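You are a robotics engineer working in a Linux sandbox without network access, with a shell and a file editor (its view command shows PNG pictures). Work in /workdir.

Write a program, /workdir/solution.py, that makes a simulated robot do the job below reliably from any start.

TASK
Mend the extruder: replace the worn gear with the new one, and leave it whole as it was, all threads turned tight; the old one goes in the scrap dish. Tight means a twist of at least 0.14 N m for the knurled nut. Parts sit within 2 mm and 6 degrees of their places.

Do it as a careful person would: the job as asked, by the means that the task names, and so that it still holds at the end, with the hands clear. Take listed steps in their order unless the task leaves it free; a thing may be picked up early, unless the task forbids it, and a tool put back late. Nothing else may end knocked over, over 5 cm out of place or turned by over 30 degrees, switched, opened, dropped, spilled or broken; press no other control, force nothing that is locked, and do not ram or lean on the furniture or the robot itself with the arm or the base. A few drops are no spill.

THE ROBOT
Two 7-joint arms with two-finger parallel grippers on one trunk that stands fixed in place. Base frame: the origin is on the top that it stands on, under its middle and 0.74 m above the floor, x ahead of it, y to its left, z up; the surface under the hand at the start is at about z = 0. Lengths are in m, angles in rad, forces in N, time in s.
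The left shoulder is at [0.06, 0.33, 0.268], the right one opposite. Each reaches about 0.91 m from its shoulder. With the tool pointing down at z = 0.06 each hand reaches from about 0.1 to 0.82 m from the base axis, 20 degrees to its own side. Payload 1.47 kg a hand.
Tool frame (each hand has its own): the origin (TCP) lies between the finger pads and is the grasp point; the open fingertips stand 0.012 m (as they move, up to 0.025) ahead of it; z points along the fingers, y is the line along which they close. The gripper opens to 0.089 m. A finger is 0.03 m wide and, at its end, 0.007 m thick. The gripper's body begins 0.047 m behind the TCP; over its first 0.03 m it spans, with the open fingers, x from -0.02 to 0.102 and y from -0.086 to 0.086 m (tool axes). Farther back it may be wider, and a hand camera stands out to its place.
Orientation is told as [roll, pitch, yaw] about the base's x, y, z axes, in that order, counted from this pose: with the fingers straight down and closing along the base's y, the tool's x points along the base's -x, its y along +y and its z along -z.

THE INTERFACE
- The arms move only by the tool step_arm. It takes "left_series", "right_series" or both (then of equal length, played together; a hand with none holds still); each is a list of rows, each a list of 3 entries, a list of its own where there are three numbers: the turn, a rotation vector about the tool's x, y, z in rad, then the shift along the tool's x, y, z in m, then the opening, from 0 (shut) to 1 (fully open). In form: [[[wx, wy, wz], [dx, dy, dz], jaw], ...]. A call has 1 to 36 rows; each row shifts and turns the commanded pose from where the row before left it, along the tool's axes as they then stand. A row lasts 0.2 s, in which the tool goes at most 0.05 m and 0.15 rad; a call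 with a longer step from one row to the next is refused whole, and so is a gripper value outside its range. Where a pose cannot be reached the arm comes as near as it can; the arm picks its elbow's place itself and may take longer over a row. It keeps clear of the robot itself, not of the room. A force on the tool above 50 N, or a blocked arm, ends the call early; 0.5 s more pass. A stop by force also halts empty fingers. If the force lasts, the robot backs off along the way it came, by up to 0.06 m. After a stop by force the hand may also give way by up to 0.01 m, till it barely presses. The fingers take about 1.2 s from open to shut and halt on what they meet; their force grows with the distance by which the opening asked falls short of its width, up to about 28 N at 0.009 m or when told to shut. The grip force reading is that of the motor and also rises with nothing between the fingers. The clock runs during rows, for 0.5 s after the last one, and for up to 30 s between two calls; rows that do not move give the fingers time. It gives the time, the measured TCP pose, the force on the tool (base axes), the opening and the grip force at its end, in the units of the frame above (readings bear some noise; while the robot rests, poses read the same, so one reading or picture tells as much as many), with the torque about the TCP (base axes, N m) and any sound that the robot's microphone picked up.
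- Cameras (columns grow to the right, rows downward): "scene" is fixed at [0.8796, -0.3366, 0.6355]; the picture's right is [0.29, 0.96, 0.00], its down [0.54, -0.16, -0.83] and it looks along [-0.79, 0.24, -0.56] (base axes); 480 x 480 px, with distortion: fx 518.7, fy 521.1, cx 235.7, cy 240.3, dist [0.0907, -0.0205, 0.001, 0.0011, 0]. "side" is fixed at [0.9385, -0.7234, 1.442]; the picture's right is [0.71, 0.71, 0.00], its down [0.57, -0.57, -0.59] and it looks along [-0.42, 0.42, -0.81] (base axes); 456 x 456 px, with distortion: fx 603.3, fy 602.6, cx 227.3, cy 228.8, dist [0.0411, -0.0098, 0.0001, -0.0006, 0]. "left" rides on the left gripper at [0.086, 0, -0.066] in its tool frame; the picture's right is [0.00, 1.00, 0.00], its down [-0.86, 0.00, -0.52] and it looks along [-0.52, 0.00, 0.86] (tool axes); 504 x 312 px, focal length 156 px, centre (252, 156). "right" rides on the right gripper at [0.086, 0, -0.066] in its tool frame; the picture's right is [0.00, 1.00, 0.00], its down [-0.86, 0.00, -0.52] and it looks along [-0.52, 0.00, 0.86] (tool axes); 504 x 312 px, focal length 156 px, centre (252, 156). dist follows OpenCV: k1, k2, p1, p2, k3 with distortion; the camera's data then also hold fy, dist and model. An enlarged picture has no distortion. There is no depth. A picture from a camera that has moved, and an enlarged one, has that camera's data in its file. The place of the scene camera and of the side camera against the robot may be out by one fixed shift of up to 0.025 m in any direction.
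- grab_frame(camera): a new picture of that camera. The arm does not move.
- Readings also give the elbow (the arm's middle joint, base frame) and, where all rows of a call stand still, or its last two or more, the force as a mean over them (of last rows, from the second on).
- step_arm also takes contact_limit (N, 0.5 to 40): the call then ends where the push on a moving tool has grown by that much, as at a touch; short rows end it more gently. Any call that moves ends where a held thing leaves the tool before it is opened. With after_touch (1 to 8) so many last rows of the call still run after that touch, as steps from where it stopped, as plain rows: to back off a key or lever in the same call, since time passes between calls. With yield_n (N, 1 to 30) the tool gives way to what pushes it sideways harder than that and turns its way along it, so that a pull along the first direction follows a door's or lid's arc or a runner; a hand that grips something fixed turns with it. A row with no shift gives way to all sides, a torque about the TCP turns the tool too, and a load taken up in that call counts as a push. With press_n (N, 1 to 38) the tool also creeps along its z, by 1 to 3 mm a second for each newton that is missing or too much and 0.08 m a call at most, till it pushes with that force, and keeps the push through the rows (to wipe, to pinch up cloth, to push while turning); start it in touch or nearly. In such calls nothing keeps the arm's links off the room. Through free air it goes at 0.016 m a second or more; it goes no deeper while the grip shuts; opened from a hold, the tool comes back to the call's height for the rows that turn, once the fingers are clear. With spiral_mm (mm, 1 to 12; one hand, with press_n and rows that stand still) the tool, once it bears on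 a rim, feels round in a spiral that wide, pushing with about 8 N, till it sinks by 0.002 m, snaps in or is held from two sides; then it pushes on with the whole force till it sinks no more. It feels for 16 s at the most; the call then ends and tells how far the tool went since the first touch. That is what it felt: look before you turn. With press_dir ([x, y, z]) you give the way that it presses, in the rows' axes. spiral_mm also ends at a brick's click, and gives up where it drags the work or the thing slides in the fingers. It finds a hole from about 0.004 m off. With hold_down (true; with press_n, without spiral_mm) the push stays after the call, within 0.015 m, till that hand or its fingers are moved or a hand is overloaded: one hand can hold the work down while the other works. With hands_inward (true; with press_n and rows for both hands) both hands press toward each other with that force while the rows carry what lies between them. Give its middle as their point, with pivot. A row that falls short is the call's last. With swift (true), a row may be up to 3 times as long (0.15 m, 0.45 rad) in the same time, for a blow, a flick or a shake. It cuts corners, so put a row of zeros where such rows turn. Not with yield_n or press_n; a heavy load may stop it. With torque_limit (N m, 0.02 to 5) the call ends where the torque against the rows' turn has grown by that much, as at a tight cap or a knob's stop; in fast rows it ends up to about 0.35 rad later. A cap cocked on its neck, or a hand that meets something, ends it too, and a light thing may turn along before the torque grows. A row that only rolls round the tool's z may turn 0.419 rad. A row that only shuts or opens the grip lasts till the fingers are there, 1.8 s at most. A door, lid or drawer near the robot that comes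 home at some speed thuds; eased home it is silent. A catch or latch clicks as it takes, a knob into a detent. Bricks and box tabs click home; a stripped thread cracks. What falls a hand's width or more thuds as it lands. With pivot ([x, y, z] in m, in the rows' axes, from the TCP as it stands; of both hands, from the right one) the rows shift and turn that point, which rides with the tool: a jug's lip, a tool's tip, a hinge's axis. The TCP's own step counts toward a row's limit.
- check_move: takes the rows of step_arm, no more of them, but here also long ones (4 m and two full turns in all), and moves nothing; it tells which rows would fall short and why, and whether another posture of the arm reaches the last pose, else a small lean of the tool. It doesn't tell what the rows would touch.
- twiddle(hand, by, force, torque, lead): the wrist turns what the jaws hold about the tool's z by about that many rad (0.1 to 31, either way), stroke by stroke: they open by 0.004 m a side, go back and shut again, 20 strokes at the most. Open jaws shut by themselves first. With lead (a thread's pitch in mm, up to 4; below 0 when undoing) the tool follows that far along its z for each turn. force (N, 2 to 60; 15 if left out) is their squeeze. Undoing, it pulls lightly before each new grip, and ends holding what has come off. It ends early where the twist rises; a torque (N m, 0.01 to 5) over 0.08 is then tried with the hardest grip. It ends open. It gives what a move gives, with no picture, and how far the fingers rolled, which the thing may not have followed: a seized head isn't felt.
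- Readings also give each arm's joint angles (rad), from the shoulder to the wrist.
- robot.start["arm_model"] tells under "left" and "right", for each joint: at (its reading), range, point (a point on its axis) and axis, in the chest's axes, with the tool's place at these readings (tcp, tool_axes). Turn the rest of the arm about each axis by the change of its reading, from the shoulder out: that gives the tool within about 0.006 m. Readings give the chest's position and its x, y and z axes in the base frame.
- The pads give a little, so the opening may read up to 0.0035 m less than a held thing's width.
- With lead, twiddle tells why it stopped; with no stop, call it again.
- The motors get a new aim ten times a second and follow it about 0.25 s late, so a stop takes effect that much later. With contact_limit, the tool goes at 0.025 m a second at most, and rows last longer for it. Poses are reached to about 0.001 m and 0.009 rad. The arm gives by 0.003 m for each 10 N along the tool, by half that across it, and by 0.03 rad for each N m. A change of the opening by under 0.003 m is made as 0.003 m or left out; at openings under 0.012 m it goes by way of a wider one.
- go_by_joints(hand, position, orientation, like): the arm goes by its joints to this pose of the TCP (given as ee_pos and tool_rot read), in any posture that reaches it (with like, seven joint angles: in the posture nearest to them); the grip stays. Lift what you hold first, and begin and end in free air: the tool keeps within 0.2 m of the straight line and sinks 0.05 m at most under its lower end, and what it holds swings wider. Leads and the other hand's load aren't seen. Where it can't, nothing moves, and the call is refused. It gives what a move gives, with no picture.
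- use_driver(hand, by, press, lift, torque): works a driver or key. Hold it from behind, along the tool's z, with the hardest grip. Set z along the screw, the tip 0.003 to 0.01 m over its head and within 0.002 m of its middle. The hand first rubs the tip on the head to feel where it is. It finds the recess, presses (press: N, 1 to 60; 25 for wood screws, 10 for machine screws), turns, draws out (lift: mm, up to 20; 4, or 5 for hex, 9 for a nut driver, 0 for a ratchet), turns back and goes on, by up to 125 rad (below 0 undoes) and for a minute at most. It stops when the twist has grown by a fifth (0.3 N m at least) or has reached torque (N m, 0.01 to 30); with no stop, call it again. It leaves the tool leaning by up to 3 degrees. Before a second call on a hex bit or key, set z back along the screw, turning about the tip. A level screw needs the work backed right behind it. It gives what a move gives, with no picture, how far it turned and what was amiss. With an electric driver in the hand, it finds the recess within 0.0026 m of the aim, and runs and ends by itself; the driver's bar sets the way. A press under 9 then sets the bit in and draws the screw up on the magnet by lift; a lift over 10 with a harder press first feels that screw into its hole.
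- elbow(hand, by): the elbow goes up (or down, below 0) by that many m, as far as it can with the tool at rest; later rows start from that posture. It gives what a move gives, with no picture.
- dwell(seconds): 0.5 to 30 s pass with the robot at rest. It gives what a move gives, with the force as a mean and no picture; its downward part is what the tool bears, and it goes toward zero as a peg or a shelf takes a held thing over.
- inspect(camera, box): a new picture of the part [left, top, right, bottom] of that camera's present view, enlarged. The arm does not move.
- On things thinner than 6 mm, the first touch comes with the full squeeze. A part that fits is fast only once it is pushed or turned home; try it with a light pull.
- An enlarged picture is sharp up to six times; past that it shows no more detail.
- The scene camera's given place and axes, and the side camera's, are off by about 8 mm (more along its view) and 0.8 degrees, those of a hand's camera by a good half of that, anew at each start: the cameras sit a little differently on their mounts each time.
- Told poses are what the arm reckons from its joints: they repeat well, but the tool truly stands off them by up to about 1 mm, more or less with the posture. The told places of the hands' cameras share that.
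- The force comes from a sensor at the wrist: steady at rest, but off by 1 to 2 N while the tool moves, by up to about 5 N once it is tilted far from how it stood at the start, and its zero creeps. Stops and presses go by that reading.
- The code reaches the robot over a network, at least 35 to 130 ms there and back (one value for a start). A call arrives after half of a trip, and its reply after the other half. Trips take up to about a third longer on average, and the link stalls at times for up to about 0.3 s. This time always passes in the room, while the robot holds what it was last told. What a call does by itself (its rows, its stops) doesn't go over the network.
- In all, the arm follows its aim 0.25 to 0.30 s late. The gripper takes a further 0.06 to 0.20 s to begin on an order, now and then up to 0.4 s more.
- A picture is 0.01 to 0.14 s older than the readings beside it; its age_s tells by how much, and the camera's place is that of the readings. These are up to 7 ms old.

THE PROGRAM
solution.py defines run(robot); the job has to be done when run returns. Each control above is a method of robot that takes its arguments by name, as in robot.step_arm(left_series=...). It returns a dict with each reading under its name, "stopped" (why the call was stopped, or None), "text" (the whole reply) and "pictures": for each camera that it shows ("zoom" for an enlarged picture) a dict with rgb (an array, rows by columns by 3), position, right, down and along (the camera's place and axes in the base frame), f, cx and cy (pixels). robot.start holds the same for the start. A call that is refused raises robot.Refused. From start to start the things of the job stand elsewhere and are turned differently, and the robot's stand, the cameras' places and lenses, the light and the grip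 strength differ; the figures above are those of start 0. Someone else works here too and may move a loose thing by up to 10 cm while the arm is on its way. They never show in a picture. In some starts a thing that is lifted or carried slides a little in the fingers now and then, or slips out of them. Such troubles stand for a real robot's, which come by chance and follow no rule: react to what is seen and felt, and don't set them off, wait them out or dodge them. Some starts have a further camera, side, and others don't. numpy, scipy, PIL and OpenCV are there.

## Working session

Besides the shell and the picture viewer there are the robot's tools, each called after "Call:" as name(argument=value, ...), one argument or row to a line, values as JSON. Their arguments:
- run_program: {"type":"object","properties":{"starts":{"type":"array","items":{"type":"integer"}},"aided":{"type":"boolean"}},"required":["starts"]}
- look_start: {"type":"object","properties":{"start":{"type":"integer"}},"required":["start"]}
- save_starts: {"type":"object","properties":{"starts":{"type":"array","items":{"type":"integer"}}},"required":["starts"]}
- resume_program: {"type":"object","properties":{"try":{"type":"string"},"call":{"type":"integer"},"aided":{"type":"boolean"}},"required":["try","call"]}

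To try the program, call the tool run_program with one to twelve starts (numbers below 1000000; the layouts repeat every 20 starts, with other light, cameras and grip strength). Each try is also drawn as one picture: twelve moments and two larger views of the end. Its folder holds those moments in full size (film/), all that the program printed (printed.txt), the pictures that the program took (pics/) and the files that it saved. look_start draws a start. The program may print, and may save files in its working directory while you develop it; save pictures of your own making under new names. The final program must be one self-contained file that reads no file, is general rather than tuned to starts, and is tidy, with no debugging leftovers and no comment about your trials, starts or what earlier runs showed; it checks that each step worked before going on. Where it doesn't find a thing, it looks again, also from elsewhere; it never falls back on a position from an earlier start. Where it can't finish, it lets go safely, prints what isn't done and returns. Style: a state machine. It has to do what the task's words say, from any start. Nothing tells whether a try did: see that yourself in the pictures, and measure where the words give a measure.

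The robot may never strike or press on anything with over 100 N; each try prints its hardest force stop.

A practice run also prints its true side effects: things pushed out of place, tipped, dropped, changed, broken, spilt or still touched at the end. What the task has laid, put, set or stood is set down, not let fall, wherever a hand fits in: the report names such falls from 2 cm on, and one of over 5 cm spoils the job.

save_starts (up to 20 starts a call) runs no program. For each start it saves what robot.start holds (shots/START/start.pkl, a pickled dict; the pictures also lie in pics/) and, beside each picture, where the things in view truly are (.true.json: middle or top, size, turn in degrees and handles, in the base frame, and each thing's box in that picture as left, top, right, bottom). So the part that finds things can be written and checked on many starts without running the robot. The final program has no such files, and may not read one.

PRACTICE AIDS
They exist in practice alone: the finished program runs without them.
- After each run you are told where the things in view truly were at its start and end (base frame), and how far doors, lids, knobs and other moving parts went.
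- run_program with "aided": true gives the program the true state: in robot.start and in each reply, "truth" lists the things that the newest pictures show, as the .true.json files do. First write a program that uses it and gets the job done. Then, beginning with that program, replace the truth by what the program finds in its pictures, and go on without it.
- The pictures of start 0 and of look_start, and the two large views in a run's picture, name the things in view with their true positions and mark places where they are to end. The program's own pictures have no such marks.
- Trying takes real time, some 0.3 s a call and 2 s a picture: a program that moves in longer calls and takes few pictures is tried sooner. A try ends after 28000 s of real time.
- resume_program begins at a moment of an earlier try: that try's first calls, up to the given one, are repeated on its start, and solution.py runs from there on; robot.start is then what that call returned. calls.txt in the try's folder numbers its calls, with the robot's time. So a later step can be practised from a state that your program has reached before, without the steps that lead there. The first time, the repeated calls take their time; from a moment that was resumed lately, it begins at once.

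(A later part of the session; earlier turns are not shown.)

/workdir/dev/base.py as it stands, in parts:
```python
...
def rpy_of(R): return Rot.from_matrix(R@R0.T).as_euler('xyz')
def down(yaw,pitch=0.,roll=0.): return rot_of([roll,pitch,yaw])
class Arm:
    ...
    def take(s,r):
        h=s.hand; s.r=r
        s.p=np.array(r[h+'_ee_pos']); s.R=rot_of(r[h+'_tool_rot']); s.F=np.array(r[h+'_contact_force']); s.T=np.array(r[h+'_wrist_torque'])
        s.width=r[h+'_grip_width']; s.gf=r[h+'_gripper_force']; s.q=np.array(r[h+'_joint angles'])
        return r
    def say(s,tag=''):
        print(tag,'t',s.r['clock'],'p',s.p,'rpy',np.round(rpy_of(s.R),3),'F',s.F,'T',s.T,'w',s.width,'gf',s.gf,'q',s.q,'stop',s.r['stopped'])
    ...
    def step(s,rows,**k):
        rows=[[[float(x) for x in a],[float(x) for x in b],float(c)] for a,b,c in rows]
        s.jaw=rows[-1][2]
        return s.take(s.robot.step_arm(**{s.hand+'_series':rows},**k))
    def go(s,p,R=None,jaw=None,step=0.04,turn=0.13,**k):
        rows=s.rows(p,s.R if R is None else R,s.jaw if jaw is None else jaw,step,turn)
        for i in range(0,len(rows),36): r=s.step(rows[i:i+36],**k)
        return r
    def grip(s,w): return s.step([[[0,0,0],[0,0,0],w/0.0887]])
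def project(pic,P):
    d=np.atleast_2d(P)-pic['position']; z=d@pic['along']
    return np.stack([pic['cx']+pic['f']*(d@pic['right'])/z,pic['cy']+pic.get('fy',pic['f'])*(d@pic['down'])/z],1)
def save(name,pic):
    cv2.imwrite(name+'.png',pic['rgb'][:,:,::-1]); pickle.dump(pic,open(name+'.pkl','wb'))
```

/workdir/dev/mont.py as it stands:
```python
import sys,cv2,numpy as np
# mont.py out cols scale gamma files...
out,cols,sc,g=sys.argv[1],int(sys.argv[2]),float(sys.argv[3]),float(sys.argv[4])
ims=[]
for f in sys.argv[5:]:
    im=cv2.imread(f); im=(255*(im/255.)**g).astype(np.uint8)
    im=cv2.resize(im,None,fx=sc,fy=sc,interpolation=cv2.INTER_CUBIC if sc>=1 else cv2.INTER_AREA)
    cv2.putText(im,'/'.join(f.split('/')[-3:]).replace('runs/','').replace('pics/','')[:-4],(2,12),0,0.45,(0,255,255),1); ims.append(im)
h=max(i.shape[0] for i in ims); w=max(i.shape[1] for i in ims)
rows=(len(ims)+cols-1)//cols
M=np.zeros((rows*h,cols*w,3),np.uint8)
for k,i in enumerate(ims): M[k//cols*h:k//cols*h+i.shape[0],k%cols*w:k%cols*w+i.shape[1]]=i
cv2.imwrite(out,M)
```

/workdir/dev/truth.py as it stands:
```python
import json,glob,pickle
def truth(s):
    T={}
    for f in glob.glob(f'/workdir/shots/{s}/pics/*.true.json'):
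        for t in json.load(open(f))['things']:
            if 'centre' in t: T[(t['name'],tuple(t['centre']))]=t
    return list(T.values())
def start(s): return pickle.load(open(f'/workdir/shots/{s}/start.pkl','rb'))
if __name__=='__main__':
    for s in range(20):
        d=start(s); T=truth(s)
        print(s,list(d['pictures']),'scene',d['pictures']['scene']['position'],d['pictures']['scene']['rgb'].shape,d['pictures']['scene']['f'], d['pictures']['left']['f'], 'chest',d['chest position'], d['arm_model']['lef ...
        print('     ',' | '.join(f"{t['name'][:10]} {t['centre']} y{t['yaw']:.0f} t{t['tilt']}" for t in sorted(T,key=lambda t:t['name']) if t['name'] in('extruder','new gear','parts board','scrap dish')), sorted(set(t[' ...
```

View /workdir/dev/m.png

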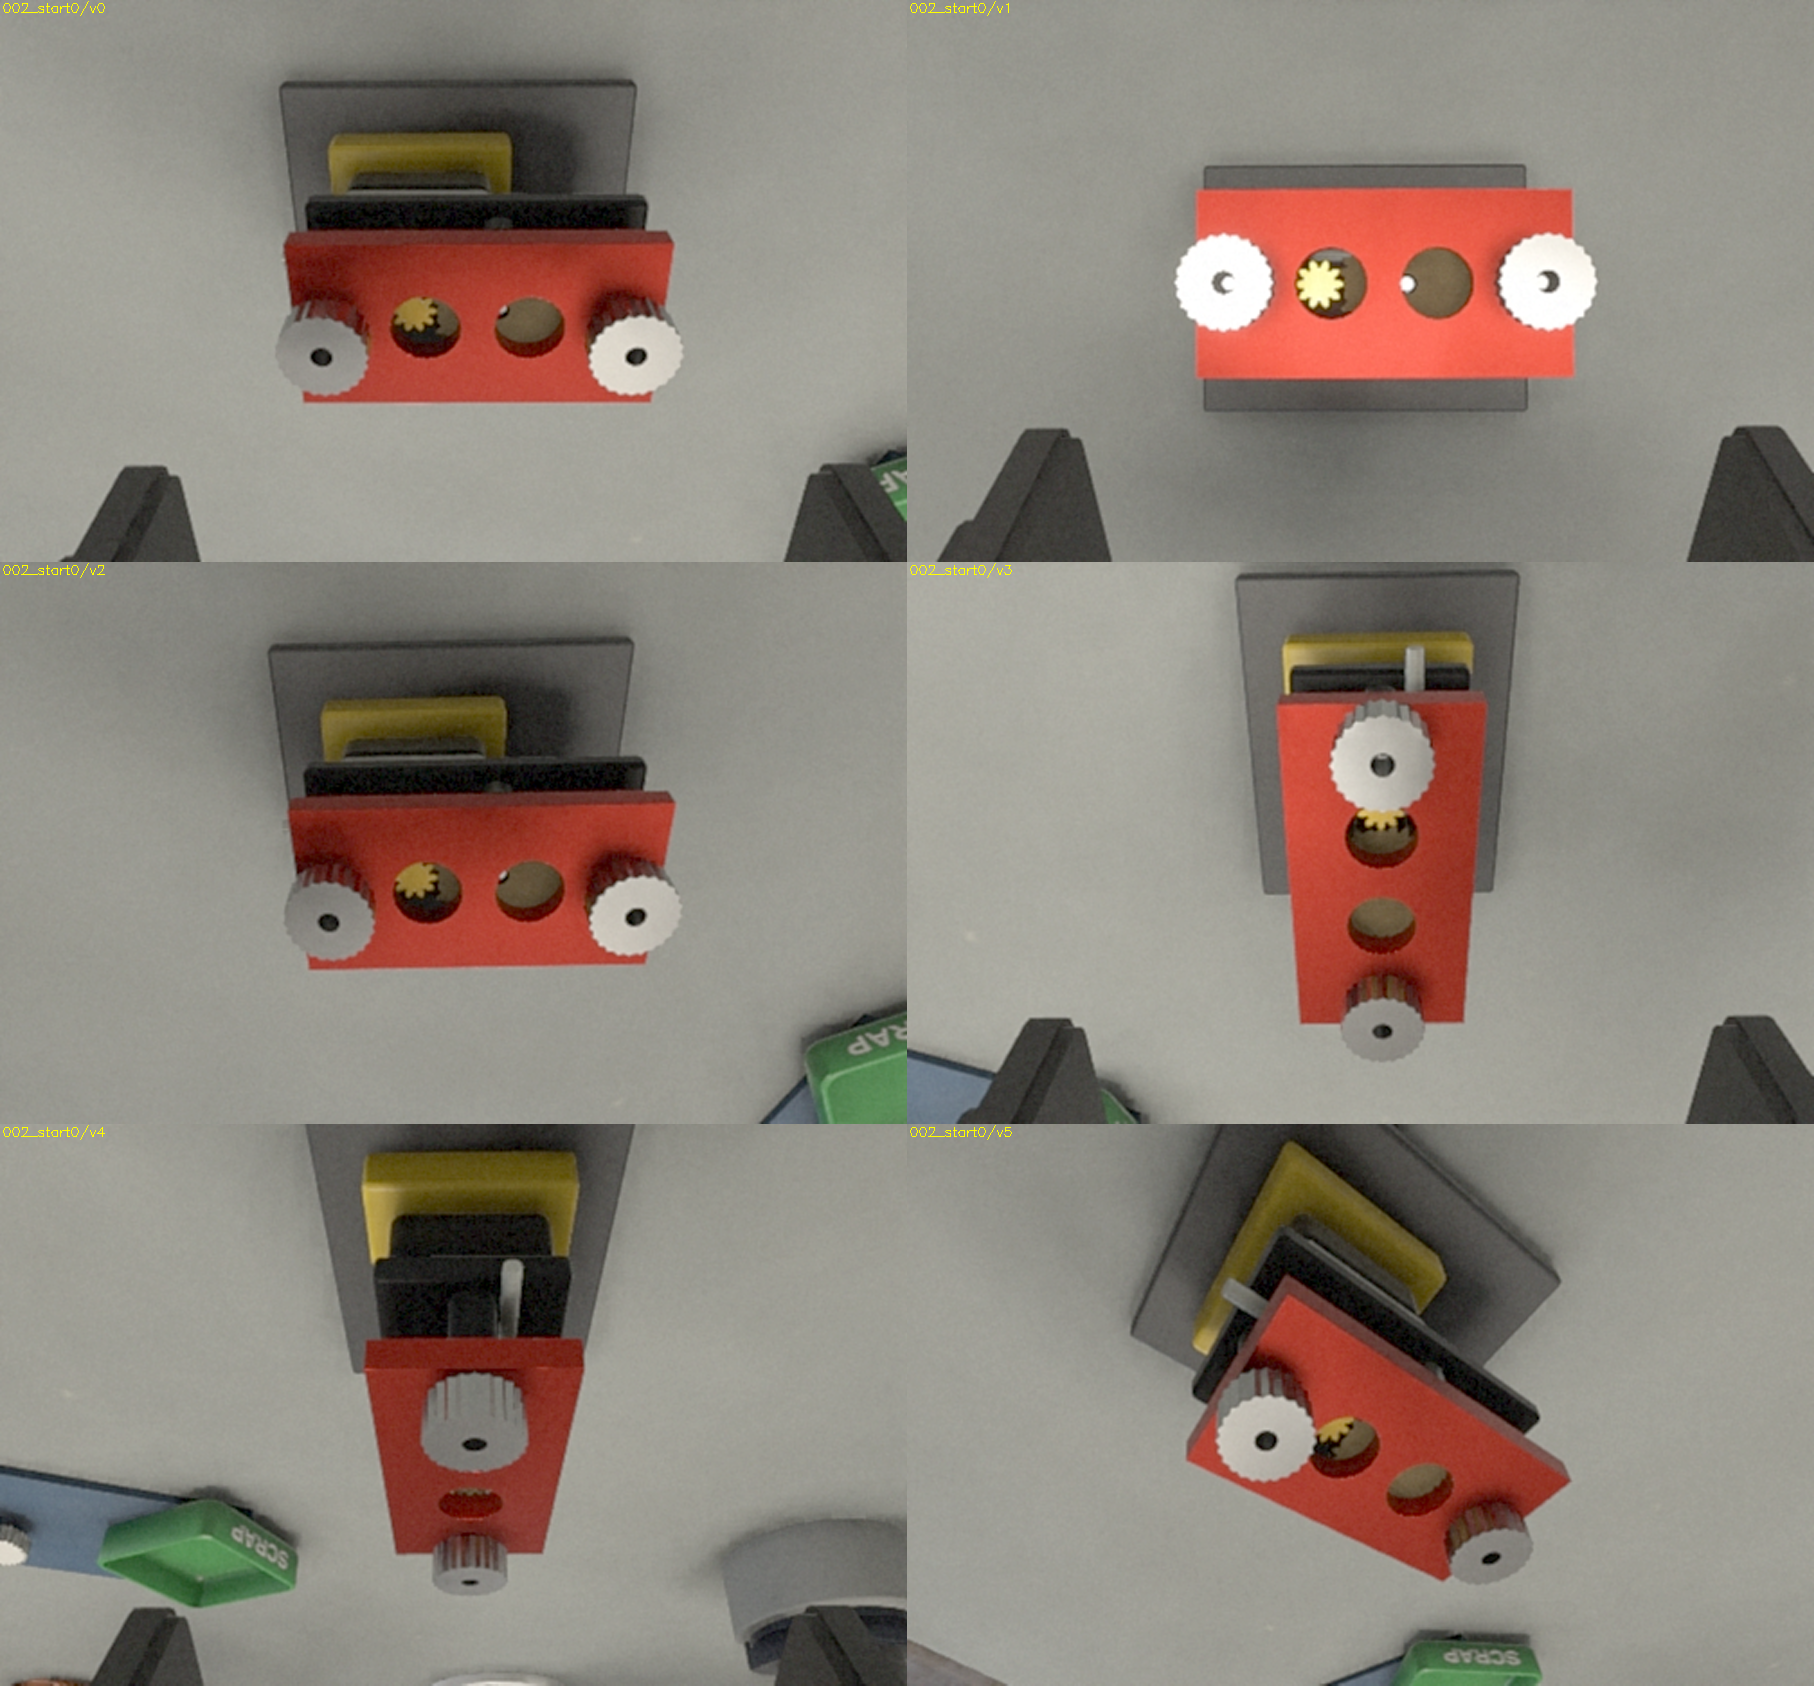

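```bash
cd /workdir; cat > dev/kin.py <<'EOF'
import numpy as np
from scipy.spatial.transform import Rotation as Rot
class Kin:
    def __init__(s,start,hand):
        m=start['arm_model'][hand]; s.m=m
        s.at=np.array(m['at']); s.pt=np.array(m['point']); s.ax=np.array(m['axis']); s.ax/=np.linalg.norm(s.ax,axis=1)[:,None]
        s.rng=np.array(m['range']); s.tcp=np.array(m['tcp']); s.R=np.array(m['tool_axes']).T; s.chest=np.array(start['chest position'])
    def fk(s,q):
        R=np.eye(3); t=np.zeros(3); P=[];A=[]
        for i in range(7):
            P.append(R@s.pt[i]+t+s.chest); A.append(R@s.ax[i])
            Q=Rot.from_rotvec(s.ax[i]*(q[i]-s.at[i])).as_matrix()
            t=t+R@(s.pt[i]-Q@s.pt[i]); R=R@Q
        return R@s.tcp+t+s.chest,R@s.R,np.array(P),np.array(A)
EOF
python3 -c "
import sys; sys.path.insert(0,'dev')
from truth import *; from kin import *
np.set_printoptions(precision=3,suppress=True)
d=start(0); K=Kin(d,'right')
for q in ([-0.309,-1.112,0.88,2.717,0.777,1.401,2.81],[-0.354,-1.274,0.846,2.749,0.86,1.426,2.733],[0.304,-1.065,0.202,3.042,0.578,0.794,2.353],[-0.115,-0.867,0.71,2.735,0.565,1.199,1.393]):
    p,R,P,A=K.fk(q); print(p,P[2],P[3],A[3],P[4])
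for h in ('left','right'):
    K=Kin(d,h); p,R,P,A=K.fk(np.zeros(7)); print(h,p,R,P,A,sep='\n')
for s in range(20):
    T={t['name']:np.array(t['centre'][:2]) for t in truth(s)}; d=start(s)
    o=[]
    for sh in ([.06,.33],[.06,-.33]):
        o.append([round(float(np.linalg.norm(T[n]-sh)),2) for n in ('extruder','new gear','scrap dish')])
    print(s,o,d['left_joint angles'],d['right_joint angles'])
"

```

```text
[ 0.258 -0.154  0.178] [-0.19  -0.25   0.398] [-0.164 -0.216  0.428] [-0.131  0.711 -0.691] [ 0.182 -0.155  0.424]
[ 0.272 -0.158  0.196] [-0.203 -0.233  0.354] [-0.18  -0.2    0.387] [ 0.024  0.698 -0.716] [ 0.167 -0.166  0.431]
[ 0.298 -0.169  0.194] [-0.185 -0.407  0.41 ] [-0.164 -0.389  0.455] [-0.386  0.906 -0.175] [ 0.158 -0.265  0.389]
[ 0.273 -0.163  0.177] [-0.162 -0.305  0.457] [-0.132 -0.274  0.488] [-0.332  0.802 -0.497] [ 0.199 -0.176  0.424]
left
[-0.041  0.33   1.15 ]
[[-1.  0. -0.]
 [-0. -1. -0.]
 [-0. -0.  1.]]
[[ 0.06   0.33   0.268]
 [ 0.06   0.33   0.268]
 [ 0.06   0.33   0.561]
 [ 0.113  0.33   0.561]
 [ 0.035  0.33   0.903]
 [ 0.035  0.33   0.903]
 [-0.041  0.33   1.   ]]
[[ 0.  0. -1.]
 [-0.  1.  0.]
 [-0.  0. -1.]
 [-0.  1.  0.]
 [-0.  0. -1.]
 [-0.  1.  0.]
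 [ 0.  0. -1.]]
right
[-0.041 -0.33   1.15 ]
[[-1. -0. -0.]
 [ 0. -1. -0.]
 [-0. -0.  1.]]
[[ 0.06  -0.33   0.268]
 [ 0.06  -0.33   0.268]
 [ 0.06  -0.33   0.561]
 [ 0.113 -0.33   0.561]
 [ 0.035 -0.33   0.903]
 [ 0.035 -0.33   0.903]
 [-0.041 -0.33   1.   ]]
[[ 0.  0.  1.]
 [ 0.  1.  0.]
 [ 0.  0.  1.]
 [ 0.  1. -0.]
 [ 0.  0.  1.]
 [ 0.  1.  0.]
 [-0. -0.  1.]]
0 [[0.53, 0.44, 0.37], [0.27, 0.56, 0.49]] [0.487, 0.084, 0.169, 1.682, -0.014, 1.375, -2.484] [-1.035, -0.283, 0.742, 1.977, 0.194, 1.377, 2.794]
1 [[0.47, 0.35, 0.34], [0.26, 0.49, 0.42]] [0.742, -0.269, 0.101, 1.922, 0.026, 1.487, -2.306] [1.285, -0.944, -0.661, 2.178, -0.531, 1.763, -2.396]
2 [[0.59, 0.39, 0.38], [0.25, 0.47, 0.39]] [0.81, 0.134, 0.084, 1.501, -0.01, 1.506, -2.25] [-1.227, -0.351, 0.763, 2.136, 0.248, 1.271, 2.569]
3 [[0.6, 0.45, 0.35], [0.35, 0.48, 0.43]] [0.742, -0.269, 0.099, 1.922, 0.026, 1.487, -2.307] [-0.997, -0.621, 0.59, 2.183, 0.332, 1.499, 2.62]
4 [[0.46, 0.28, 0.22], [0.43, 0.58, 0.5]] [1.602, -0.695, -0.866, 1.983, -0.511, 1.644, -2.311] [0.436, -0.065, 0.099, 1.993, 0.007, 1.215, -2.609]
5 [[0.55, 0.37, 0.34], [0.25, 0.44, 0.38]] [0.621, -0.093, 0.319, 1.742, 0.028, 1.489, -2.204] [-0.937, -0.728, 0.412, 2.253, 0.269, 1.573, 2.522]
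6 [[0.43, 0.35, 0.27], [0.35, 0.56, 0.43]] [1.058, -0.353, -0.368, 2.0, -0.124, 1.473, -2.421] [1.466, -0.466, -0.871, 2.075, -0.358, 1.389, -2.423]
7 [[0.55, 0.36, 0.28], [0.44, 0.6, 0.48]] [0.682, -0.307, -0.264, 2.14, -0.082, 1.3, -2.69] [1.326, -0.691, -0.749, 2.143, -0.45, 1.546, -2.424]
8 [[0.59, 0.44, 0.4], [0.33, 0.59, 0.46]] [0.368, 0.23, 0.323, 1.607, -0.075, 1.316, -2.438] [-1.194, -0.344, 0.749, 1.962, 0.234, 1.44, 2.635]
9 [[0.54, 0.46, 0.31], [0.35, 0.62, 0.52]] [0.703, -0.188, -0.223, 2.049, -0.044, 1.279, -2.646] [1.288, -0.745, -0.735, 2.206, -0.473, 1.538, -2.428]
10 [[0.56, 0.41, 0.3], [0.4, 0.57, 0.5]] [0.808, -0.208, -0.117, 2.044, -0.026, 1.304, -2.442] [1.312, -0.728, -0.719, 2.117, -0.454, 1.611, -2.428]
11 [[0.55, 0.4, 0.36], [0.34, 0.48, 0.4]] [0.749, -0.286, 0.084, 1.937, 0.023, 1.489, -2.313] [-1.054, -0.365, 0.745, 2.122, 0.255, 1.302, 2.73]
12 [[0.48, 0.41, 0.36], [0.42, 0.63, 0.52]] [0.661, -0.379, -0.279, 2.18, -0.105, 1.328, -2.716] [1.424, -0.531, -0.838, 2.105, -0.391, 1.422, -2.417]
13 [[0.5, 0.42, 0.38], [0.27, 0.5, 0.45]] [0.634, -0.195, 0.047, 1.951, 0.01, 1.382, -2.464] [-1.03, -0.623, 0.805, 2.192, 0.44, 1.422, 2.744]
14 [[0.55, 0.48, 0.41], [0.28, 0.54, 0.5]] [0.628, -0.192, 0.054, 1.99, 0.012, 1.34, -2.463] [-1.033, -0.6, 0.625, 2.217, 0.34, 1.438, 2.599]
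15 [[0.44, 0.39, 0.3], [0.4, 0.68, 0.58]] [1.421, -0.738, -0.834, 2.218, -0.525, 1.485, -2.354] [0.834, -0.297, -0.178, 2.087, -0.052, 1.347, -2.466]
16 [[0.51, 0.37, 0.43], [0.26, 0.47, 0.39]] [0.571, 0.154, 0.134, 1.597, -0.021, 1.391, -2.433] [-1.012, -0.599, 0.665, 2.203, 0.358, 1.442, 2.655]
17 [[0.5, 0.42, 0.31], [0.25, 0.61, 0.52]] [0.567, -0.159, 0.131, 2.033, 0.021, 1.264, -2.45] [1.302, -0.759, -0.698, 2.103, -0.461, 1.655, -2.429]
18 [[0.62, 0.45, 0.35], [0.31, 0.4, 0.42]] [0.637, 0.243, 0.124, 1.655, -0.031, 1.244, -2.375] [-0.951, -0.597, 0.347, 2.199, 0.192, 1.511, 2.47]
19 [[0.33, 0.32, 0.2], [0.39, 0.6, 0.56]] [-0.827, -0.216, 0.621, 1.99, 0.127, 1.332, 2.894] [0.539, 0.166, 0.169, 1.454, -0.028, 1.524, -2.433]
```

```bash
cd /workdir; python3 dev/mont.py dev/m.png 5 0.85 0.7 $(for s in $(seq 0 19); do echo shots/$s/pics/000_side.png; done)
```

```text
(no output)
```

View /workdir/dev/m.png

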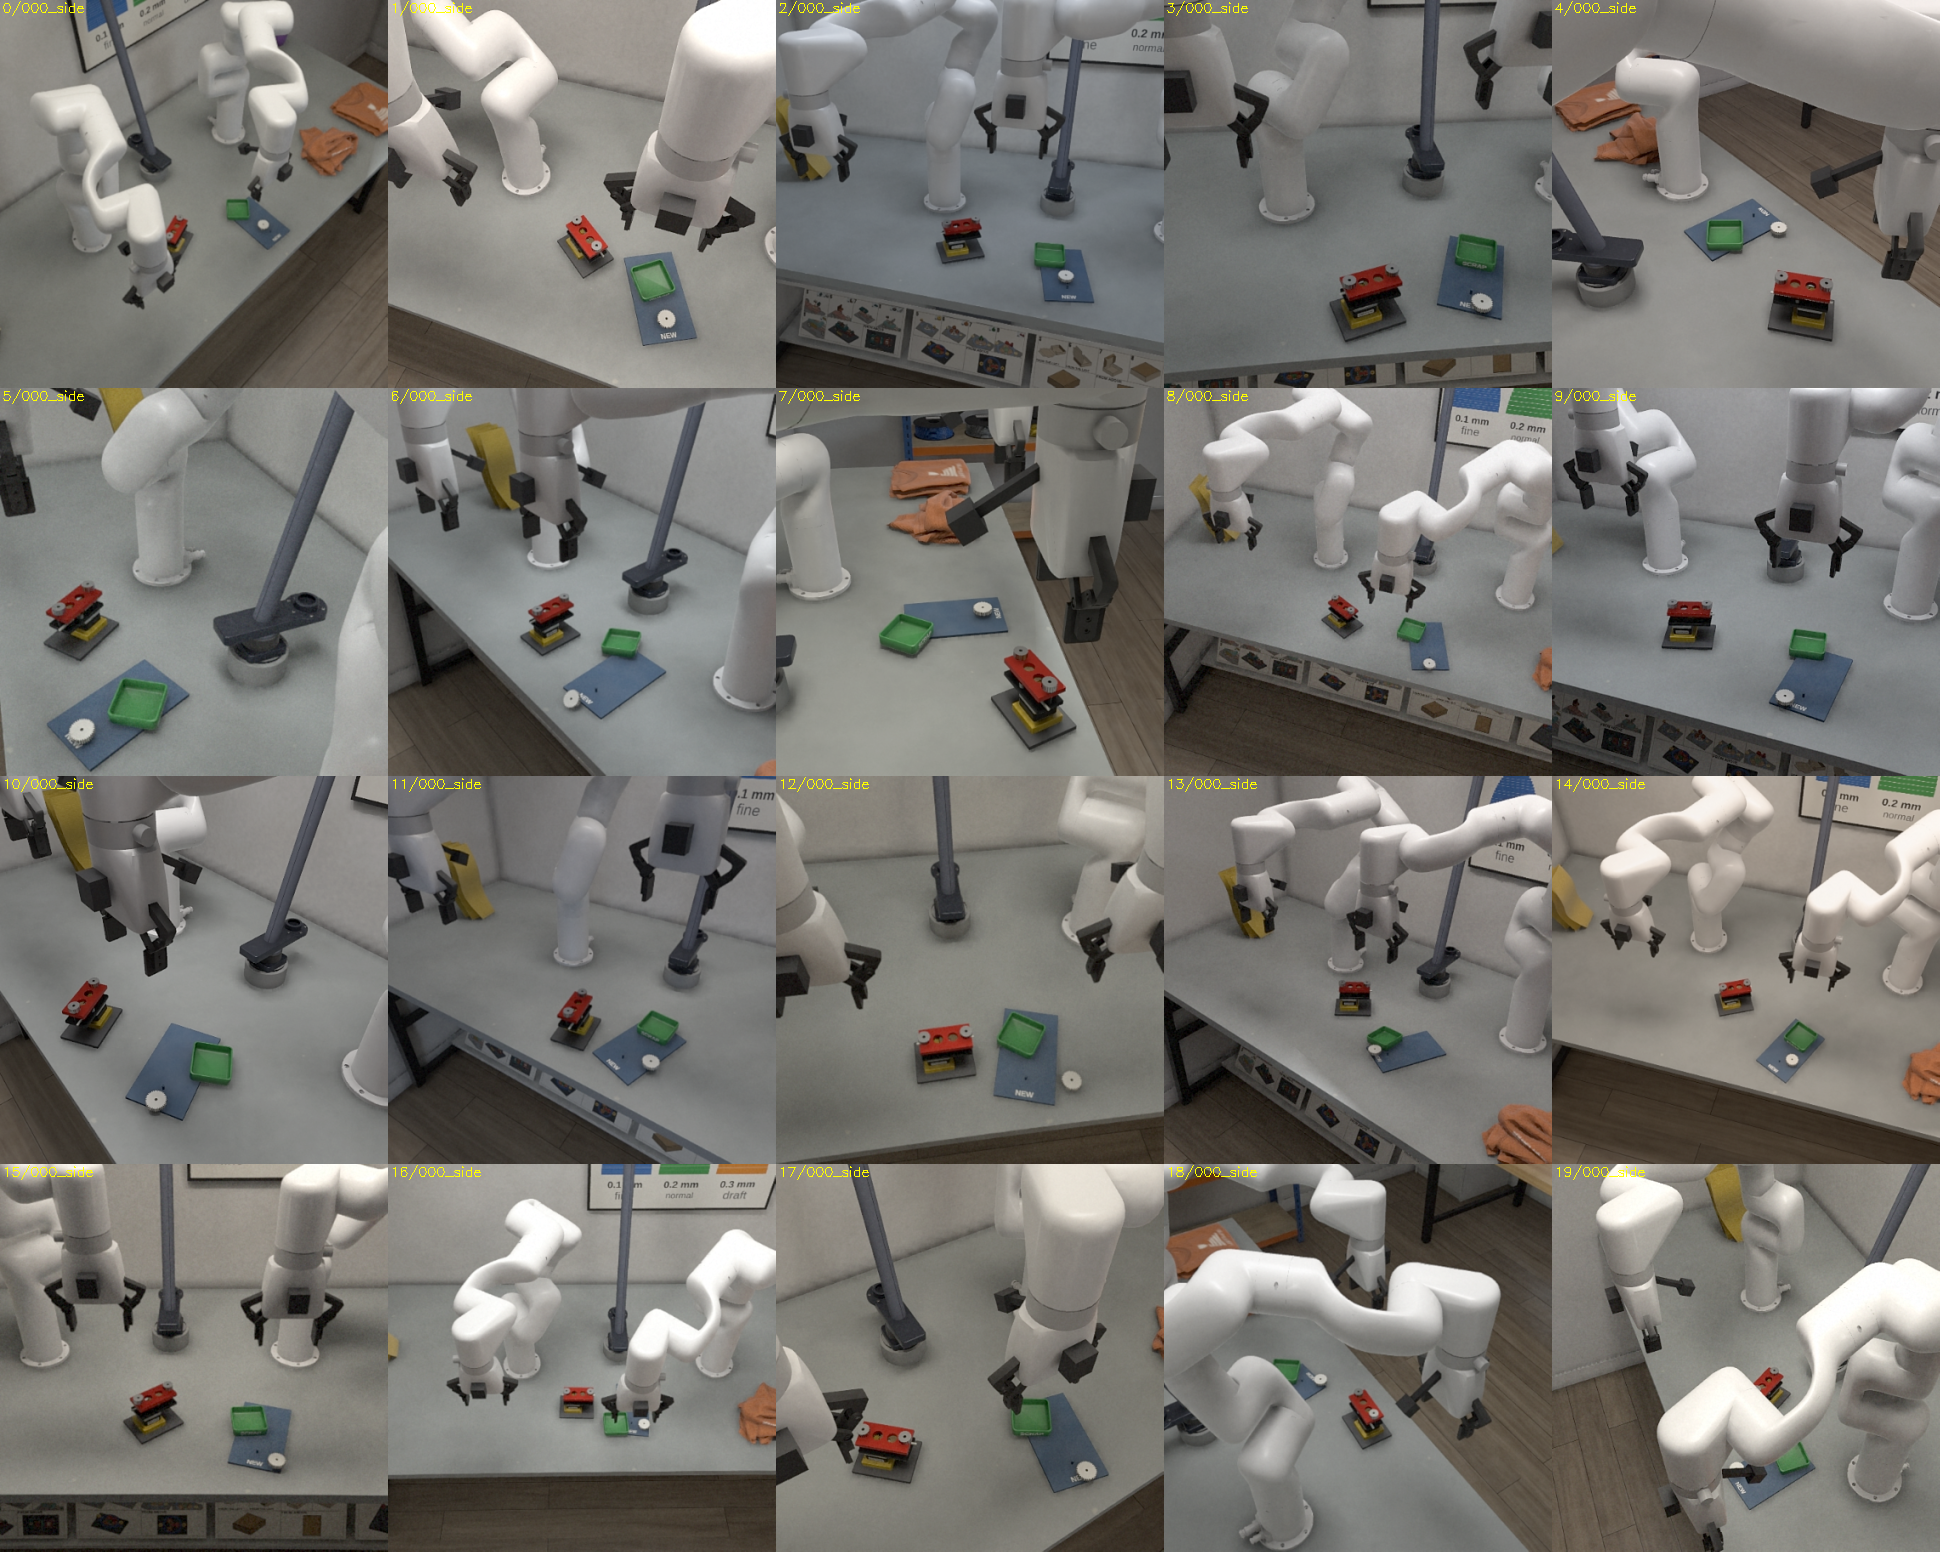

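```bash
cd /workdir; cat >> dev/base.py <<'EOF'
np.set_printoptions(precision=4,suppress=True,linewidth=200)
def things(r):
    T={}
    tr=r['truth']; tr=tr if isinstance(tr,list) else tr['things']
    for t in tr:
        if 'centre' in t: T.setdefault(t['name'],[]).append(t)
    return T
def zoom(A,tag,P,rad,cam=None):
    robot=A.robot; cam=cam or A.hand
    pic=robot.grab_frame(camera=cam)['pictures'][cam]
    H,W=pic['rgb'].shape[:2]
    u,v=project(pic,P)[0]; z=(np.array(P)-pic['position'])@pic['along']; h=pic['f']*rad/z
    r=robot.inspect(camera=cam,box=[int(max(0,u-h)),int(max(0,v-h)),int(min(W,u+h)),int(min(H,v+h))])
    z=r['pictures']['zoom']; z['tool']=(A.p,A.R); save(tag,z); return z
def extra(r):
    return [l for l in r['text'].split('\n') if not l.startswith(('left_','right_','chest','clock'))]
EOF
cat > dev/e1.py <<'EOF'
def run(robot):
    T=things(robot.start)
    A=Arm(robot,'left'); B=Arm(robot,'right')
    B.go([0.40,-0.52,0.30]); B.say('park'); print(B.r['right_elbow'])
    R=down(0.35)
    A.go([0.40,-0.05,0.1],R); A.say()
    for w in (0.0887,0.07,0.055,0.046,0.034,0.022,0.01,0.0):
        A.grip(w); A.go([0.40,-0.05,0.033],R); A.go([0.40,-0.05,0.005],R,step=0.001,contact_limit=3); A.say(f'touch {w}'); 
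        A.go([0.40,-0.05,0.035],R)
    A.grip(0.036)
    A.go([0.40,-0.05,0.16],R)
    n=np.array(T['knurled nut'][1]['centre'])
    A.go([n[0],n[1],0.16],R); A.say()
    A.go([n[0],n[1],0.112],R,step=0.005,contact_limit=5); A.say()
    zoom(A,'a0',n,0.04)
    A.grip(0.0); A.say('shut')
    zoom(A,'a1',n,0.04)
EOF
cat dev/base.py dev/e1.py > solution.py
```

```text
(no output)
```

Call:
run_program(
  starts=[0],
  aided=true,
)

```text
start 0: the program ran to its end; ended at 63 s after 43 calls; force stops 0; side effects: cover nut is still touched; picture: runs/003_start0/film.png
truly, at the start (base frame, m): extruder middle [0.271, -0.154, 0.045], turned 110.0 degrees; new gear middle [0.434, 0.093, 0.015], turned 76.0 degrees; extruder cover middle [0.269, -0.15, 0.08], turned 110.0 degrees; knurled nut middle [0.282, -0.185, 0.09], turned 110.0 degrees; knurled nut middle [0.257, -0.115, 0.09], turned 110.0 degrees; worn gear middle [0.267, -0.145, 0.067], turned 110.0 degrees; scrap dish top [0.332, 0.079, 0.01], turned 135.0 degrees; parts board middle [0.409, 0.098, 0.009], turned 87.0 degrees; scrap dish middle [0.332, 0.079, 0.017], turned -45.0 degrees
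truly, at the end (base frame, m): extruder middle [0.271, -0.154, 0.045], turned 110.0 degrees; new gear middle [0.434, 0.093, 0.015], turned 76.0 degrees; extruder cover middle [0.269, -0.15, 0.08], turned 110.0 degrees; knurled nut middle [0.282, -0.185, 0.09], turned 110.0 degrees; knurled nut middle [0.256, -0.115, 0.09], turned 110.0 degrees; worn gear middle [0.267, -0.145, 0.067], turned 110.0 degrees; scrap dish top [0.332, 0.079, 0.01], turned 135.0 degrees; scrap dish middle [0.332, 0.079, 0.017], turned -45.0 degrees; parts board middle [0.409, 0.098, 0.009], turned 87.0 degrees
0.468  0.22   2.082 -0.176  0.607 -1.829] stop stopped in row 14 (left hand): the force on the tool changed by as much as was asked; the commanded pose now lies on the row's line, as far along as the tool got
touch 0.046 t 30.1 p [ 0.4001 -0.0508  0.0239] rpy [-0.    -0.001  0.347] F [-0.2  0.3  0.5] T [-0.02 -0.02  0.  ] w 0.046 gf 0.4 q [ 0.62   0.466  0.225  2.08  -0.178  0.613 -1.826] stop stopped in row 13 (left hand): the force on the tool changed by as much as was asked; the commanded pose now lies on the row's line, as far along as the tool got
touch 0.034 t 35.8 p [ 0.4002 -0.0505  0.0249] rpy [ 0.    -0.006  0.351] F [-0.2  0.3  0.5] T [-0.04 -0.04  0.01] w 0.034 gf 0.0 q [ 0.618  0.463  0.227  2.08  -0.183  0.616 -1.819] stop stopped in row 10 (left hand): the force on the tool changed by as much as was asked; the commanded pose now lies on the row's line, as far along as the tool got
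touch 0.022 t 41.6 p [ 0.3993 -0.05    0.0257] rpy [ 0.    -0.004  0.35 ] F [-0.2  0.   0.7] T [ 0.02 -0.02  0.01] w 0.022 gf 0.0 q [ 0.614  0.461  0.23   2.082 -0.185  0.616 -1.817] stop stopped in row 11 (left hand): the force on the tool changed by as much as was asked; the commanded pose now lies on the row's line, as far along as the tool got
touch 0.01 t 47.4 p [ 0.3999 -0.0495  0.0253] rpy [0.    0.002 0.349] F [0.2 0.1 0.7] T [-0.02  0.    0.  ] w 0.0101 gf 0.1 q [ 0.604  0.461  0.239  2.082 -0.18   0.616 -1.827] stop stopped in row 10 (left hand): the force on the tool changed by as much as was asked; the commanded pose now lies on the row's line, as far along as the tool got
touch 0.0 t 53.3 p [ 0.4004 -0.0505  0.0248] rpy [ 0.005 -0.002  0.349] F [0.  0.  0.6] T [-0.02 -0.04  0.01] w 0.0 gf 22.8 q [ 0.609  0.468  0.236  2.073 -0.188  0.625 -1.817] stop stopped in row 10 (left hand): the force on the tool changed by as much as was asked; the commanded pose now lies on the row's line, as far along as the tool got
 t 58.5 p [ 0.2573 -0.1155  0.1604] rpy [ 0.003 -0.003  0.351] F [ 0.   0.3 -0.1] T [-0.05 -0.01  0.01] w 0.0359 gf 0.0 q [ 0.721  0.148  0.45   2.08  -0.084  0.932 -1.574] stop None
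 t 61.2 p [ 0.2568 -0.1149  0.1119] rpy [-0.004  0.005  0.349] F [-0.3  0.2 -0.2] T [-0.02 -0.05  0.  ] w 0.0359 gf 0.2 q [ 0.724  0.229  0.442  2.14  -0.129  0.796 -1.548] stop None
shut t 63.0 p [ 0.2569 -0.1152  0.1121] rpy [-0.004  0.005  0.349] F [-0.2  0.   0. ] T [-0.03 -0.06 -0.01] w 0.022 gf 27.6 q [ 0.724  0.227  0.442  2.14  -0.129  0.794 -1.548] stop None
```

```bash
cd /workdir; cut -c1-170 runs/003_start0/printed.txt | head -8; python3 dev/mont.py dev/m.png 2 1.5 0.6 runs/003_start0/a?.png
cat > dev/e2.py <<'EOF'
def run(robot):
    A=Arm(robot,'left'); B=Arm(robot,'right')
    A.say('s')
    r=A.take(robot.twiddle(hand='left',by=-1.0,lead=-0.7,force=30,torque=0.5)); A.say('tw'); print(extra(r)); print([(t['centre'],t['yaw']) for t in things(r).get('knurled nut',[])])
    zoom(A,'b0',A.p-[0,0,0.02],0.04);
    for i in range(4):
        r=A.take(robot.twiddle(hand='left',by=-12.0,lead=-0.7)); A.say('tw'); print(extra(r))
        z=zoom(A,f'b{i+1}',A.p-[0,0,0.02],0.04)
        r=robot.grab_frame(camera='left'); print([(t['centre'],t['yaw']) for t in things(r).get('knurled nut',[])])
        if A.gf>5: break
EOF
cat dev/base.py dev/e2.py > solution.py
```

```text
park t 1.4 p [ 0.3997 -0.5202  0.2997] rpy [ 0.002 -0.002 -0.002] F [ 0.4 -0.2  0.4] T [0.02 0.08 0.01] w 0.0887 gf 0.1 q [-1.094 -0.354  0.497  2.142  0.175  1.316  2.47
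[0.0559, -0.2669, 0.559]
 t 3.3 p [ 0.3999 -0.05    0.1006] rpy [0.002 0.002 0.347] F [-0.1  0.5  0.4] T [-0.08 -0.03  0.01] w 0.0887 gf 0.0 q [ 0.62   0.305  0.232  2.051 -0.096  0.798 -1.885] s
touch 0.0887 t 10.5 p [ 0.4008 -0.0509  0.0127] rpy [ 0.    -0.002  0.356] F [ 0.  -0.2  0.7] T [ 0.02 -0.01  0.02] w 0.0887 gf 0.2 q [ 0.641  0.492  0.201  2.077 -0.175 
touch 0.07 t 17.4 p [ 0.4001 -0.0506  0.0191] rpy [ 0.    -0.002  0.347] F [-0.1  0.   0.4] T [ 0.01 -0.03  0.  ] w 0.0699 gf 0.1 q [ 0.63   0.476  0.213  2.08  -0.176  0
touch 0.055 t 24.1 p [ 0.4002 -0.05    0.0224] rpy [ 0.    -0.002  0.347] F [0.  0.4 0.6] T [-0.04  0.    0.02] w 0.0547 gf 0.1 q [ 0.623  0.468  0.22   2.082 -0.176  0.6
touch 0.046 t 30.1 p [ 0.4001 -0.0508  0.0239] rpy [-0.    -0.001  0.347] F [-0.2  0.3  0.5] T [-0.02 -0.02  0.  ] w 0.046 gf 0.4 q [ 0.62   0.466  0.225  2.08  -0.178  0
touch 0.034 t 35.8 p [ 0.4002 -0.0505  0.0249] rpy [ 0.    -0.006  0.351] F [-0.2  0.3  0.5] T [-0.04 -0.04  0.01] w 0.034 gf 0.0 q [ 0.618  0.463  0.227  2.08  -0.183  0
```

View /workdir/dev/m.png

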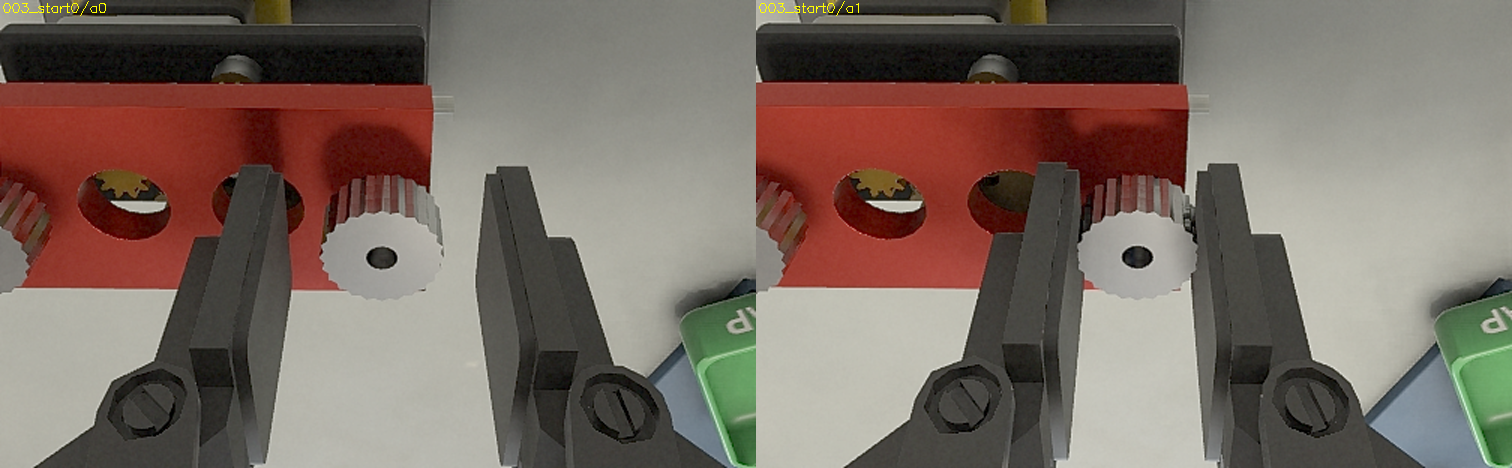

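Call:
resume_program(
  try="003_start0",
  call=43,
  aided=true,
)

```text
start 0: the program ran to its end; ended at 238 s after 15 calls; force stops 0; side effects: cover nut is still touched; picture: runs/004_start0/film.png
truly, at the start (base frame, m): extruder middle [0.271, -0.154, 0.045], turned 110.0 degrees; new gear middle [0.434, 0.093, 0.015], turned 76.0 degrees; extruder cover middle [0.269, -0.15, 0.08], turned 110.0 degrees; knurled nut middle [0.282, -0.185, 0.09], turned 110.0 degrees; knurled nut middle [0.257, -0.115, 0.09], turned 110.0 degrees; worn gear middle [0.267, -0.145, 0.067], turned 110.0 degrees; scrap dish top [0.332, 0.079, 0.01], turned 135.0 degrees; parts board middle [0.409, 0.098, 0.009], turned 87.0 degrees; scrap dish middle [0.332, 0.079, 0.017], turned -45.0 degrees
truly, at the end (base frame, m): extruder middle [0.27, -0.153, 0.045], turned 110.0 degrees; new gear middle [0.434, 0.093, 0.015], turned 76.0 degrees; extruder cover middle [0.269, -0.15, 0.08], turned 110.0 degrees; knurled nut middle [0.282, -0.184, 0.09], turned 110.0 degrees; knurled nut middle [0.256, -0.115, 0.1], turned 69.0 degrees; worn gear middle [0.267, -0.144, 0.067], turned 110.0 degrees; scrap dish top [0.332, 0.079, 0.01], turned 135.0 degrees; scrap dish middle [0.332, 0.079, 0.017], turned -45.0 degrees; parts board middle [0.409, 0.098, 0.009], turned 87.0 degrees
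s t 63.3 p [ 0.2571 -0.1151  0.1124] rpy [-0.004  0.006  0.349] F [ 0.   0.1 -0.2] T [-0.04 -0.03 -0.01] w 0.022 gf 28.1 q [ 0.724  0.227  0.442  2.14  -0.129  0.794 -1.548] stop None
tw t 69.5 p [ 0.2569 -0.1153  0.1126] rpy [0.    0.005 1.351] F [-0.2  0.1  0.3] T [-0.02 -0.03  0.01] w 0.0329 gf 0.2 q [ 0.747  0.225  0.419  2.142 -0.122  0.794 -0.548] stop None
['fingers rolled: -0.995', 'strokes: 1']
[([0.282, -0.185, 0.09], 110.0), ([0.256, -0.115, 0.091], 168.0)]
tw t 120.6 p [ 0.2561 -0.1152  0.1148] rpy [ 0.009 -0.007 -2.36 ] F [0.1 0.2 0. ] T [-0.02  0.01  0.  ] w 0.0329 gf 0.1 q [ 0.902  0.204  0.258  2.149 -0.07   0.785  1.986] stop None
['fingers rolled: -12.008', 'strokes: 5']
[([0.282, -0.185, 0.09], 110.0), ([0.256, -0.115, 0.092], 135.0)]
tw t 180.0 p [ 0.2555 -0.1148  0.1164] rpy [ 0.018  0.003 -2.923] F [-0.1  0.2  0. ] T [-0.03 -0.03 -0.01] w 0.0329 gf 0.1 q [ 0.801  0.202  0.365  2.155 -0.101  0.782  1.447] stop None
['fingers rolled: -12.008', 'strokes: 5']
[([0.282, -0.185, 0.09], 110.0), ([0.256, -0.115, 0.094], 102.0)]
tw t 237.3 p [ 0.2556 -0.1142  0.1231] rpy [0.024 0.018 2.793] F [-0.2  0.1 -0.4] T [-0.01 -0.05  0.  ] w 0.022 gf 28.6 q [ 0.721  0.187  0.445  2.162 -0.108  0.784  0.883] stop it has come off its thread and is still held
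['fingers rolled: -12.008', 'strokes: 5', 'stopped: it has come off its thread and is still held']
[([0.282, -0.184, 0.09], 110.0), ([0.256, -0.115, 0.1], 69.0)]
```

```bash
cd /workdir; cat > dev/e3.py <<'EOF'
def run(robot):
    A=Arm(robot,'left'); B=Arm(robot,'right')
    A.jaw=0
    p0=A.p.copy()
    A.go(A.p+[0,0,0.03],step=0.01); A.say('up')
    zoom(A,'c0',A.p-[0,0,0.03],0.035)
    print([(t['centre'],t['yaw'],t['tilt']) for t in things(A.r).get('knurled nut',[])])
    A.go([0.36,-0.08,0.16],down(0.35)); A.say()
    zoom(A,'c1',A.p-[0,0,0.015],0.022)
    # small steps
    for ax in range(3):
        d=np.zeros(3); d[ax]=0.0002
        for sg in (1,1,1,1,1,1,-1,-1,-1,-1,-1,-1):
            A.step([[[0,0,0],d*sg,0]]); print(ax,sg,A.p,np.round(rpy_of(A.R),3),A.q)
    for i in range(3):
        A.step([[[0,0,0],[0,0,0],0]]); print('still',A.p,np.round(rpy_of(A.R),3),A.q)
    for i in range(3):
        A.take(robot.dwell(seconds=1)); print('dwell',A.p,np.round(rpy_of(A.R),3),A.q,A.F)
    for k in range(8):
        d=np.random.RandomState(k).randn(3)*0.01
        A.step([[[0,0,0],d,0],[[0,0,0],-d,0]]); print('back',A.p,np.round(rpy_of(A.R),3),A.q)
        A.step([[[0,0,0],[0,0,0],0]]); print('     ',A.p,np.round(rpy_of(A.R),3),A.q)
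    for k in range(3):
        pic=robot.grab_frame(camera='left')['pictures']['left']; print({k:v for k,v in pic.items() if k!='rgb'})
EOF
cat dev/base.py dev/e3.py > solution.py
```

```text
(no output)
```

Call:
resume_program(
  try="004_start0",
  call=58,
  aided=true,
)

```text
start 0: the program ran to its end; ended at 299 s after 67 calls; force stops 0; side effects: cover nut is still touched; picture: runs/005_start0/film.png
truly, at the start (base frame, m): extruder middle [0.271, -0.154, 0.045], turned 110.0 degrees; new gear middle [0.434, 0.093, 0.015], turned 76.0 degrees; extruder cover middle [0.269, -0.15, 0.08], turned 110.0 degrees; knurled nut middle [0.282, -0.185, 0.09], turned 110.0 degrees; knurled nut middle [0.257, -0.115, 0.09], turned 110.0 degrees; worn gear middle [0.267, -0.145, 0.067], turned 110.0 degrees; scrap dish top [0.332, 0.079, 0.01], turned 135.0 degrees; parts board middle [0.409, 0.098, 0.009], turned 87.0 degrees; scrap dish middle [0.332, 0.079, 0.017], turned -45.0 degrees
truly, at the end (base frame, m): extruder middle [0.27, -0.153, 0.045], turned 110.0 degrees; new gear middle [0.434, 0.093, 0.015], turned 76.0 degrees; extruder cover middle [0.269, -0.15, 0.08], turned 110.0 degrees; knurled nut middle [0.282, -0.184, 0.09], turned 110.0 degrees; knurled nut middle [0.36, -0.08, 0.137], turned -71.0 degrees; worn gear middle [0.267, -0.144, 0.067], turned 110.0 degrees; scrap dish top [0.332, 0.079, 0.01], turned 135.0 degrees; scrap dish middle [0.332, 0.079, 0.017], turned -45.0 degrees; parts board middle [0.409, 0.098, 0.009], turned 87.0 degrees
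3599 -0.0796  0.1597] [ 0.    -0.001  0.354] [ 0.384  0.236  0.59   1.998 -0.162  0.953 -1.731] [ 0.1  0.3 -0.5]
back [ 0.3594 -0.0799  0.1599] [ 0.002 -0.002  0.353] [ 0.384  0.236  0.592  1.997 -0.162  0.955 -1.731]
      [ 0.3596 -0.08    0.1601] [ 0.    -0.002  0.355] [ 0.384  0.236  0.592  1.997 -0.162  0.955 -1.731]
back [ 0.3593 -0.0806  0.1599] [-0.    -0.002  0.353] [ 0.384  0.237  0.592  1.997 -0.164  0.953 -1.731]
      [ 0.3598 -0.0801  0.1599] [ 0.    -0.002  0.354] [ 0.384  0.237  0.592  1.997 -0.164  0.953 -1.73 ]
back [ 0.3593 -0.0799  0.1603] [ 0.002 -0.002  0.354] [ 0.384  0.236  0.592  1.997 -0.162  0.955 -1.731]
      [ 0.3594 -0.0798  0.1605] [ 0.    -0.002  0.354] [ 0.382  0.236  0.592  1.997 -0.162  0.955 -1.731]
back [ 0.3588 -0.0803  0.16  ] [ 0.002 -0.002  0.352] [ 0.382  0.237  0.593  1.998 -0.164  0.953 -1.73 ]
      [ 0.359  -0.08    0.1598] [ 0.    -0.002  0.354] [ 0.382  0.236  0.593  1.998 -0.164  0.953 -1.73 ]
back [ 0.3591 -0.0803  0.1606] [ 0.002 -0.002  0.354] [ 0.382  0.236  0.593  1.997 -0.164  0.955 -1.73 ]
      [ 0.3591 -0.0801  0.1605] [ 0.    -0.002  0.354] [ 0.382  0.236  0.593  1.997 -0.162  0.955 -1.73 ]
back [ 0.3587 -0.0802  0.1591] [ 0.002 -0.002  0.353] [ 0.38   0.237  0.595  2.    -0.164  0.953 -1.728]
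      [ 0.3593 -0.0804  0.1604] [ 0.    -0.002  0.354] [ 0.38   0.237  0.595  1.997 -0.164  0.955 -1.73 ]
back [ 0.3599 -0.0799  0.1597] [ 0.002 -0.002  0.354] [ 0.38   0.237  0.595  1.997 -0.166  0.955 -1.73 ]
      [ 0.36   -0.0797  0.1596] [ 0.002 -0.002  0.354] [ 0.38   0.237  0.595  1.997 -0.164  0.953 -1.73 ]
back [ 0.3598 -0.0801  0.1596] [ 0.    -0.002  0.352] [ 0.379  0.237  0.597  1.997 -0.164  0.953 -1.73 ]
      [ 0.36   -0.0799  0.1596] [ 0.    -0.002  0.354] [ 0.38   0.237  0.595  1.997 -0.166  0.953 -1.73 ]
{'position': array([ 0.278 , -0.11  ,  0.2251]), 'right': array([-0.3442,  0.9389,  0.002 ]), 'down': array([0.8022, 0.293 , 0.5201]), 'along': array([ 0.4877,  0.1806, -0.8541]), 'f': 155.6, 'cx': 252.0, 'cy': 156.0, 'age_s': 0.034}
{'position': array([ 0.278 , -0.11  ,  0.2251]), 'right': array([-0.3442,  0.9389,  0.002 ]), 'down': array([0.8023, 0.293 , 0.5201]), 'along': array([ 0.4876,  0.1806, -0.8541]), 'f': 155.6, 'cx': 252.0, 'cy': 156.0, 'age_s': 0.054}
{'position': array([ 0.278, -0.11 ,  0.225]), 'right': array([-0.3442,  0.9389,  0.002 ]), 'down': array([0.8023, 0.293 , 0.5201]), 'along': array([ 0.4876,  0.1806, -0.8541]), 'f': 155.6, 'cx': 252.0, 'cy': 156.0, 'age_s': 0.028}
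```

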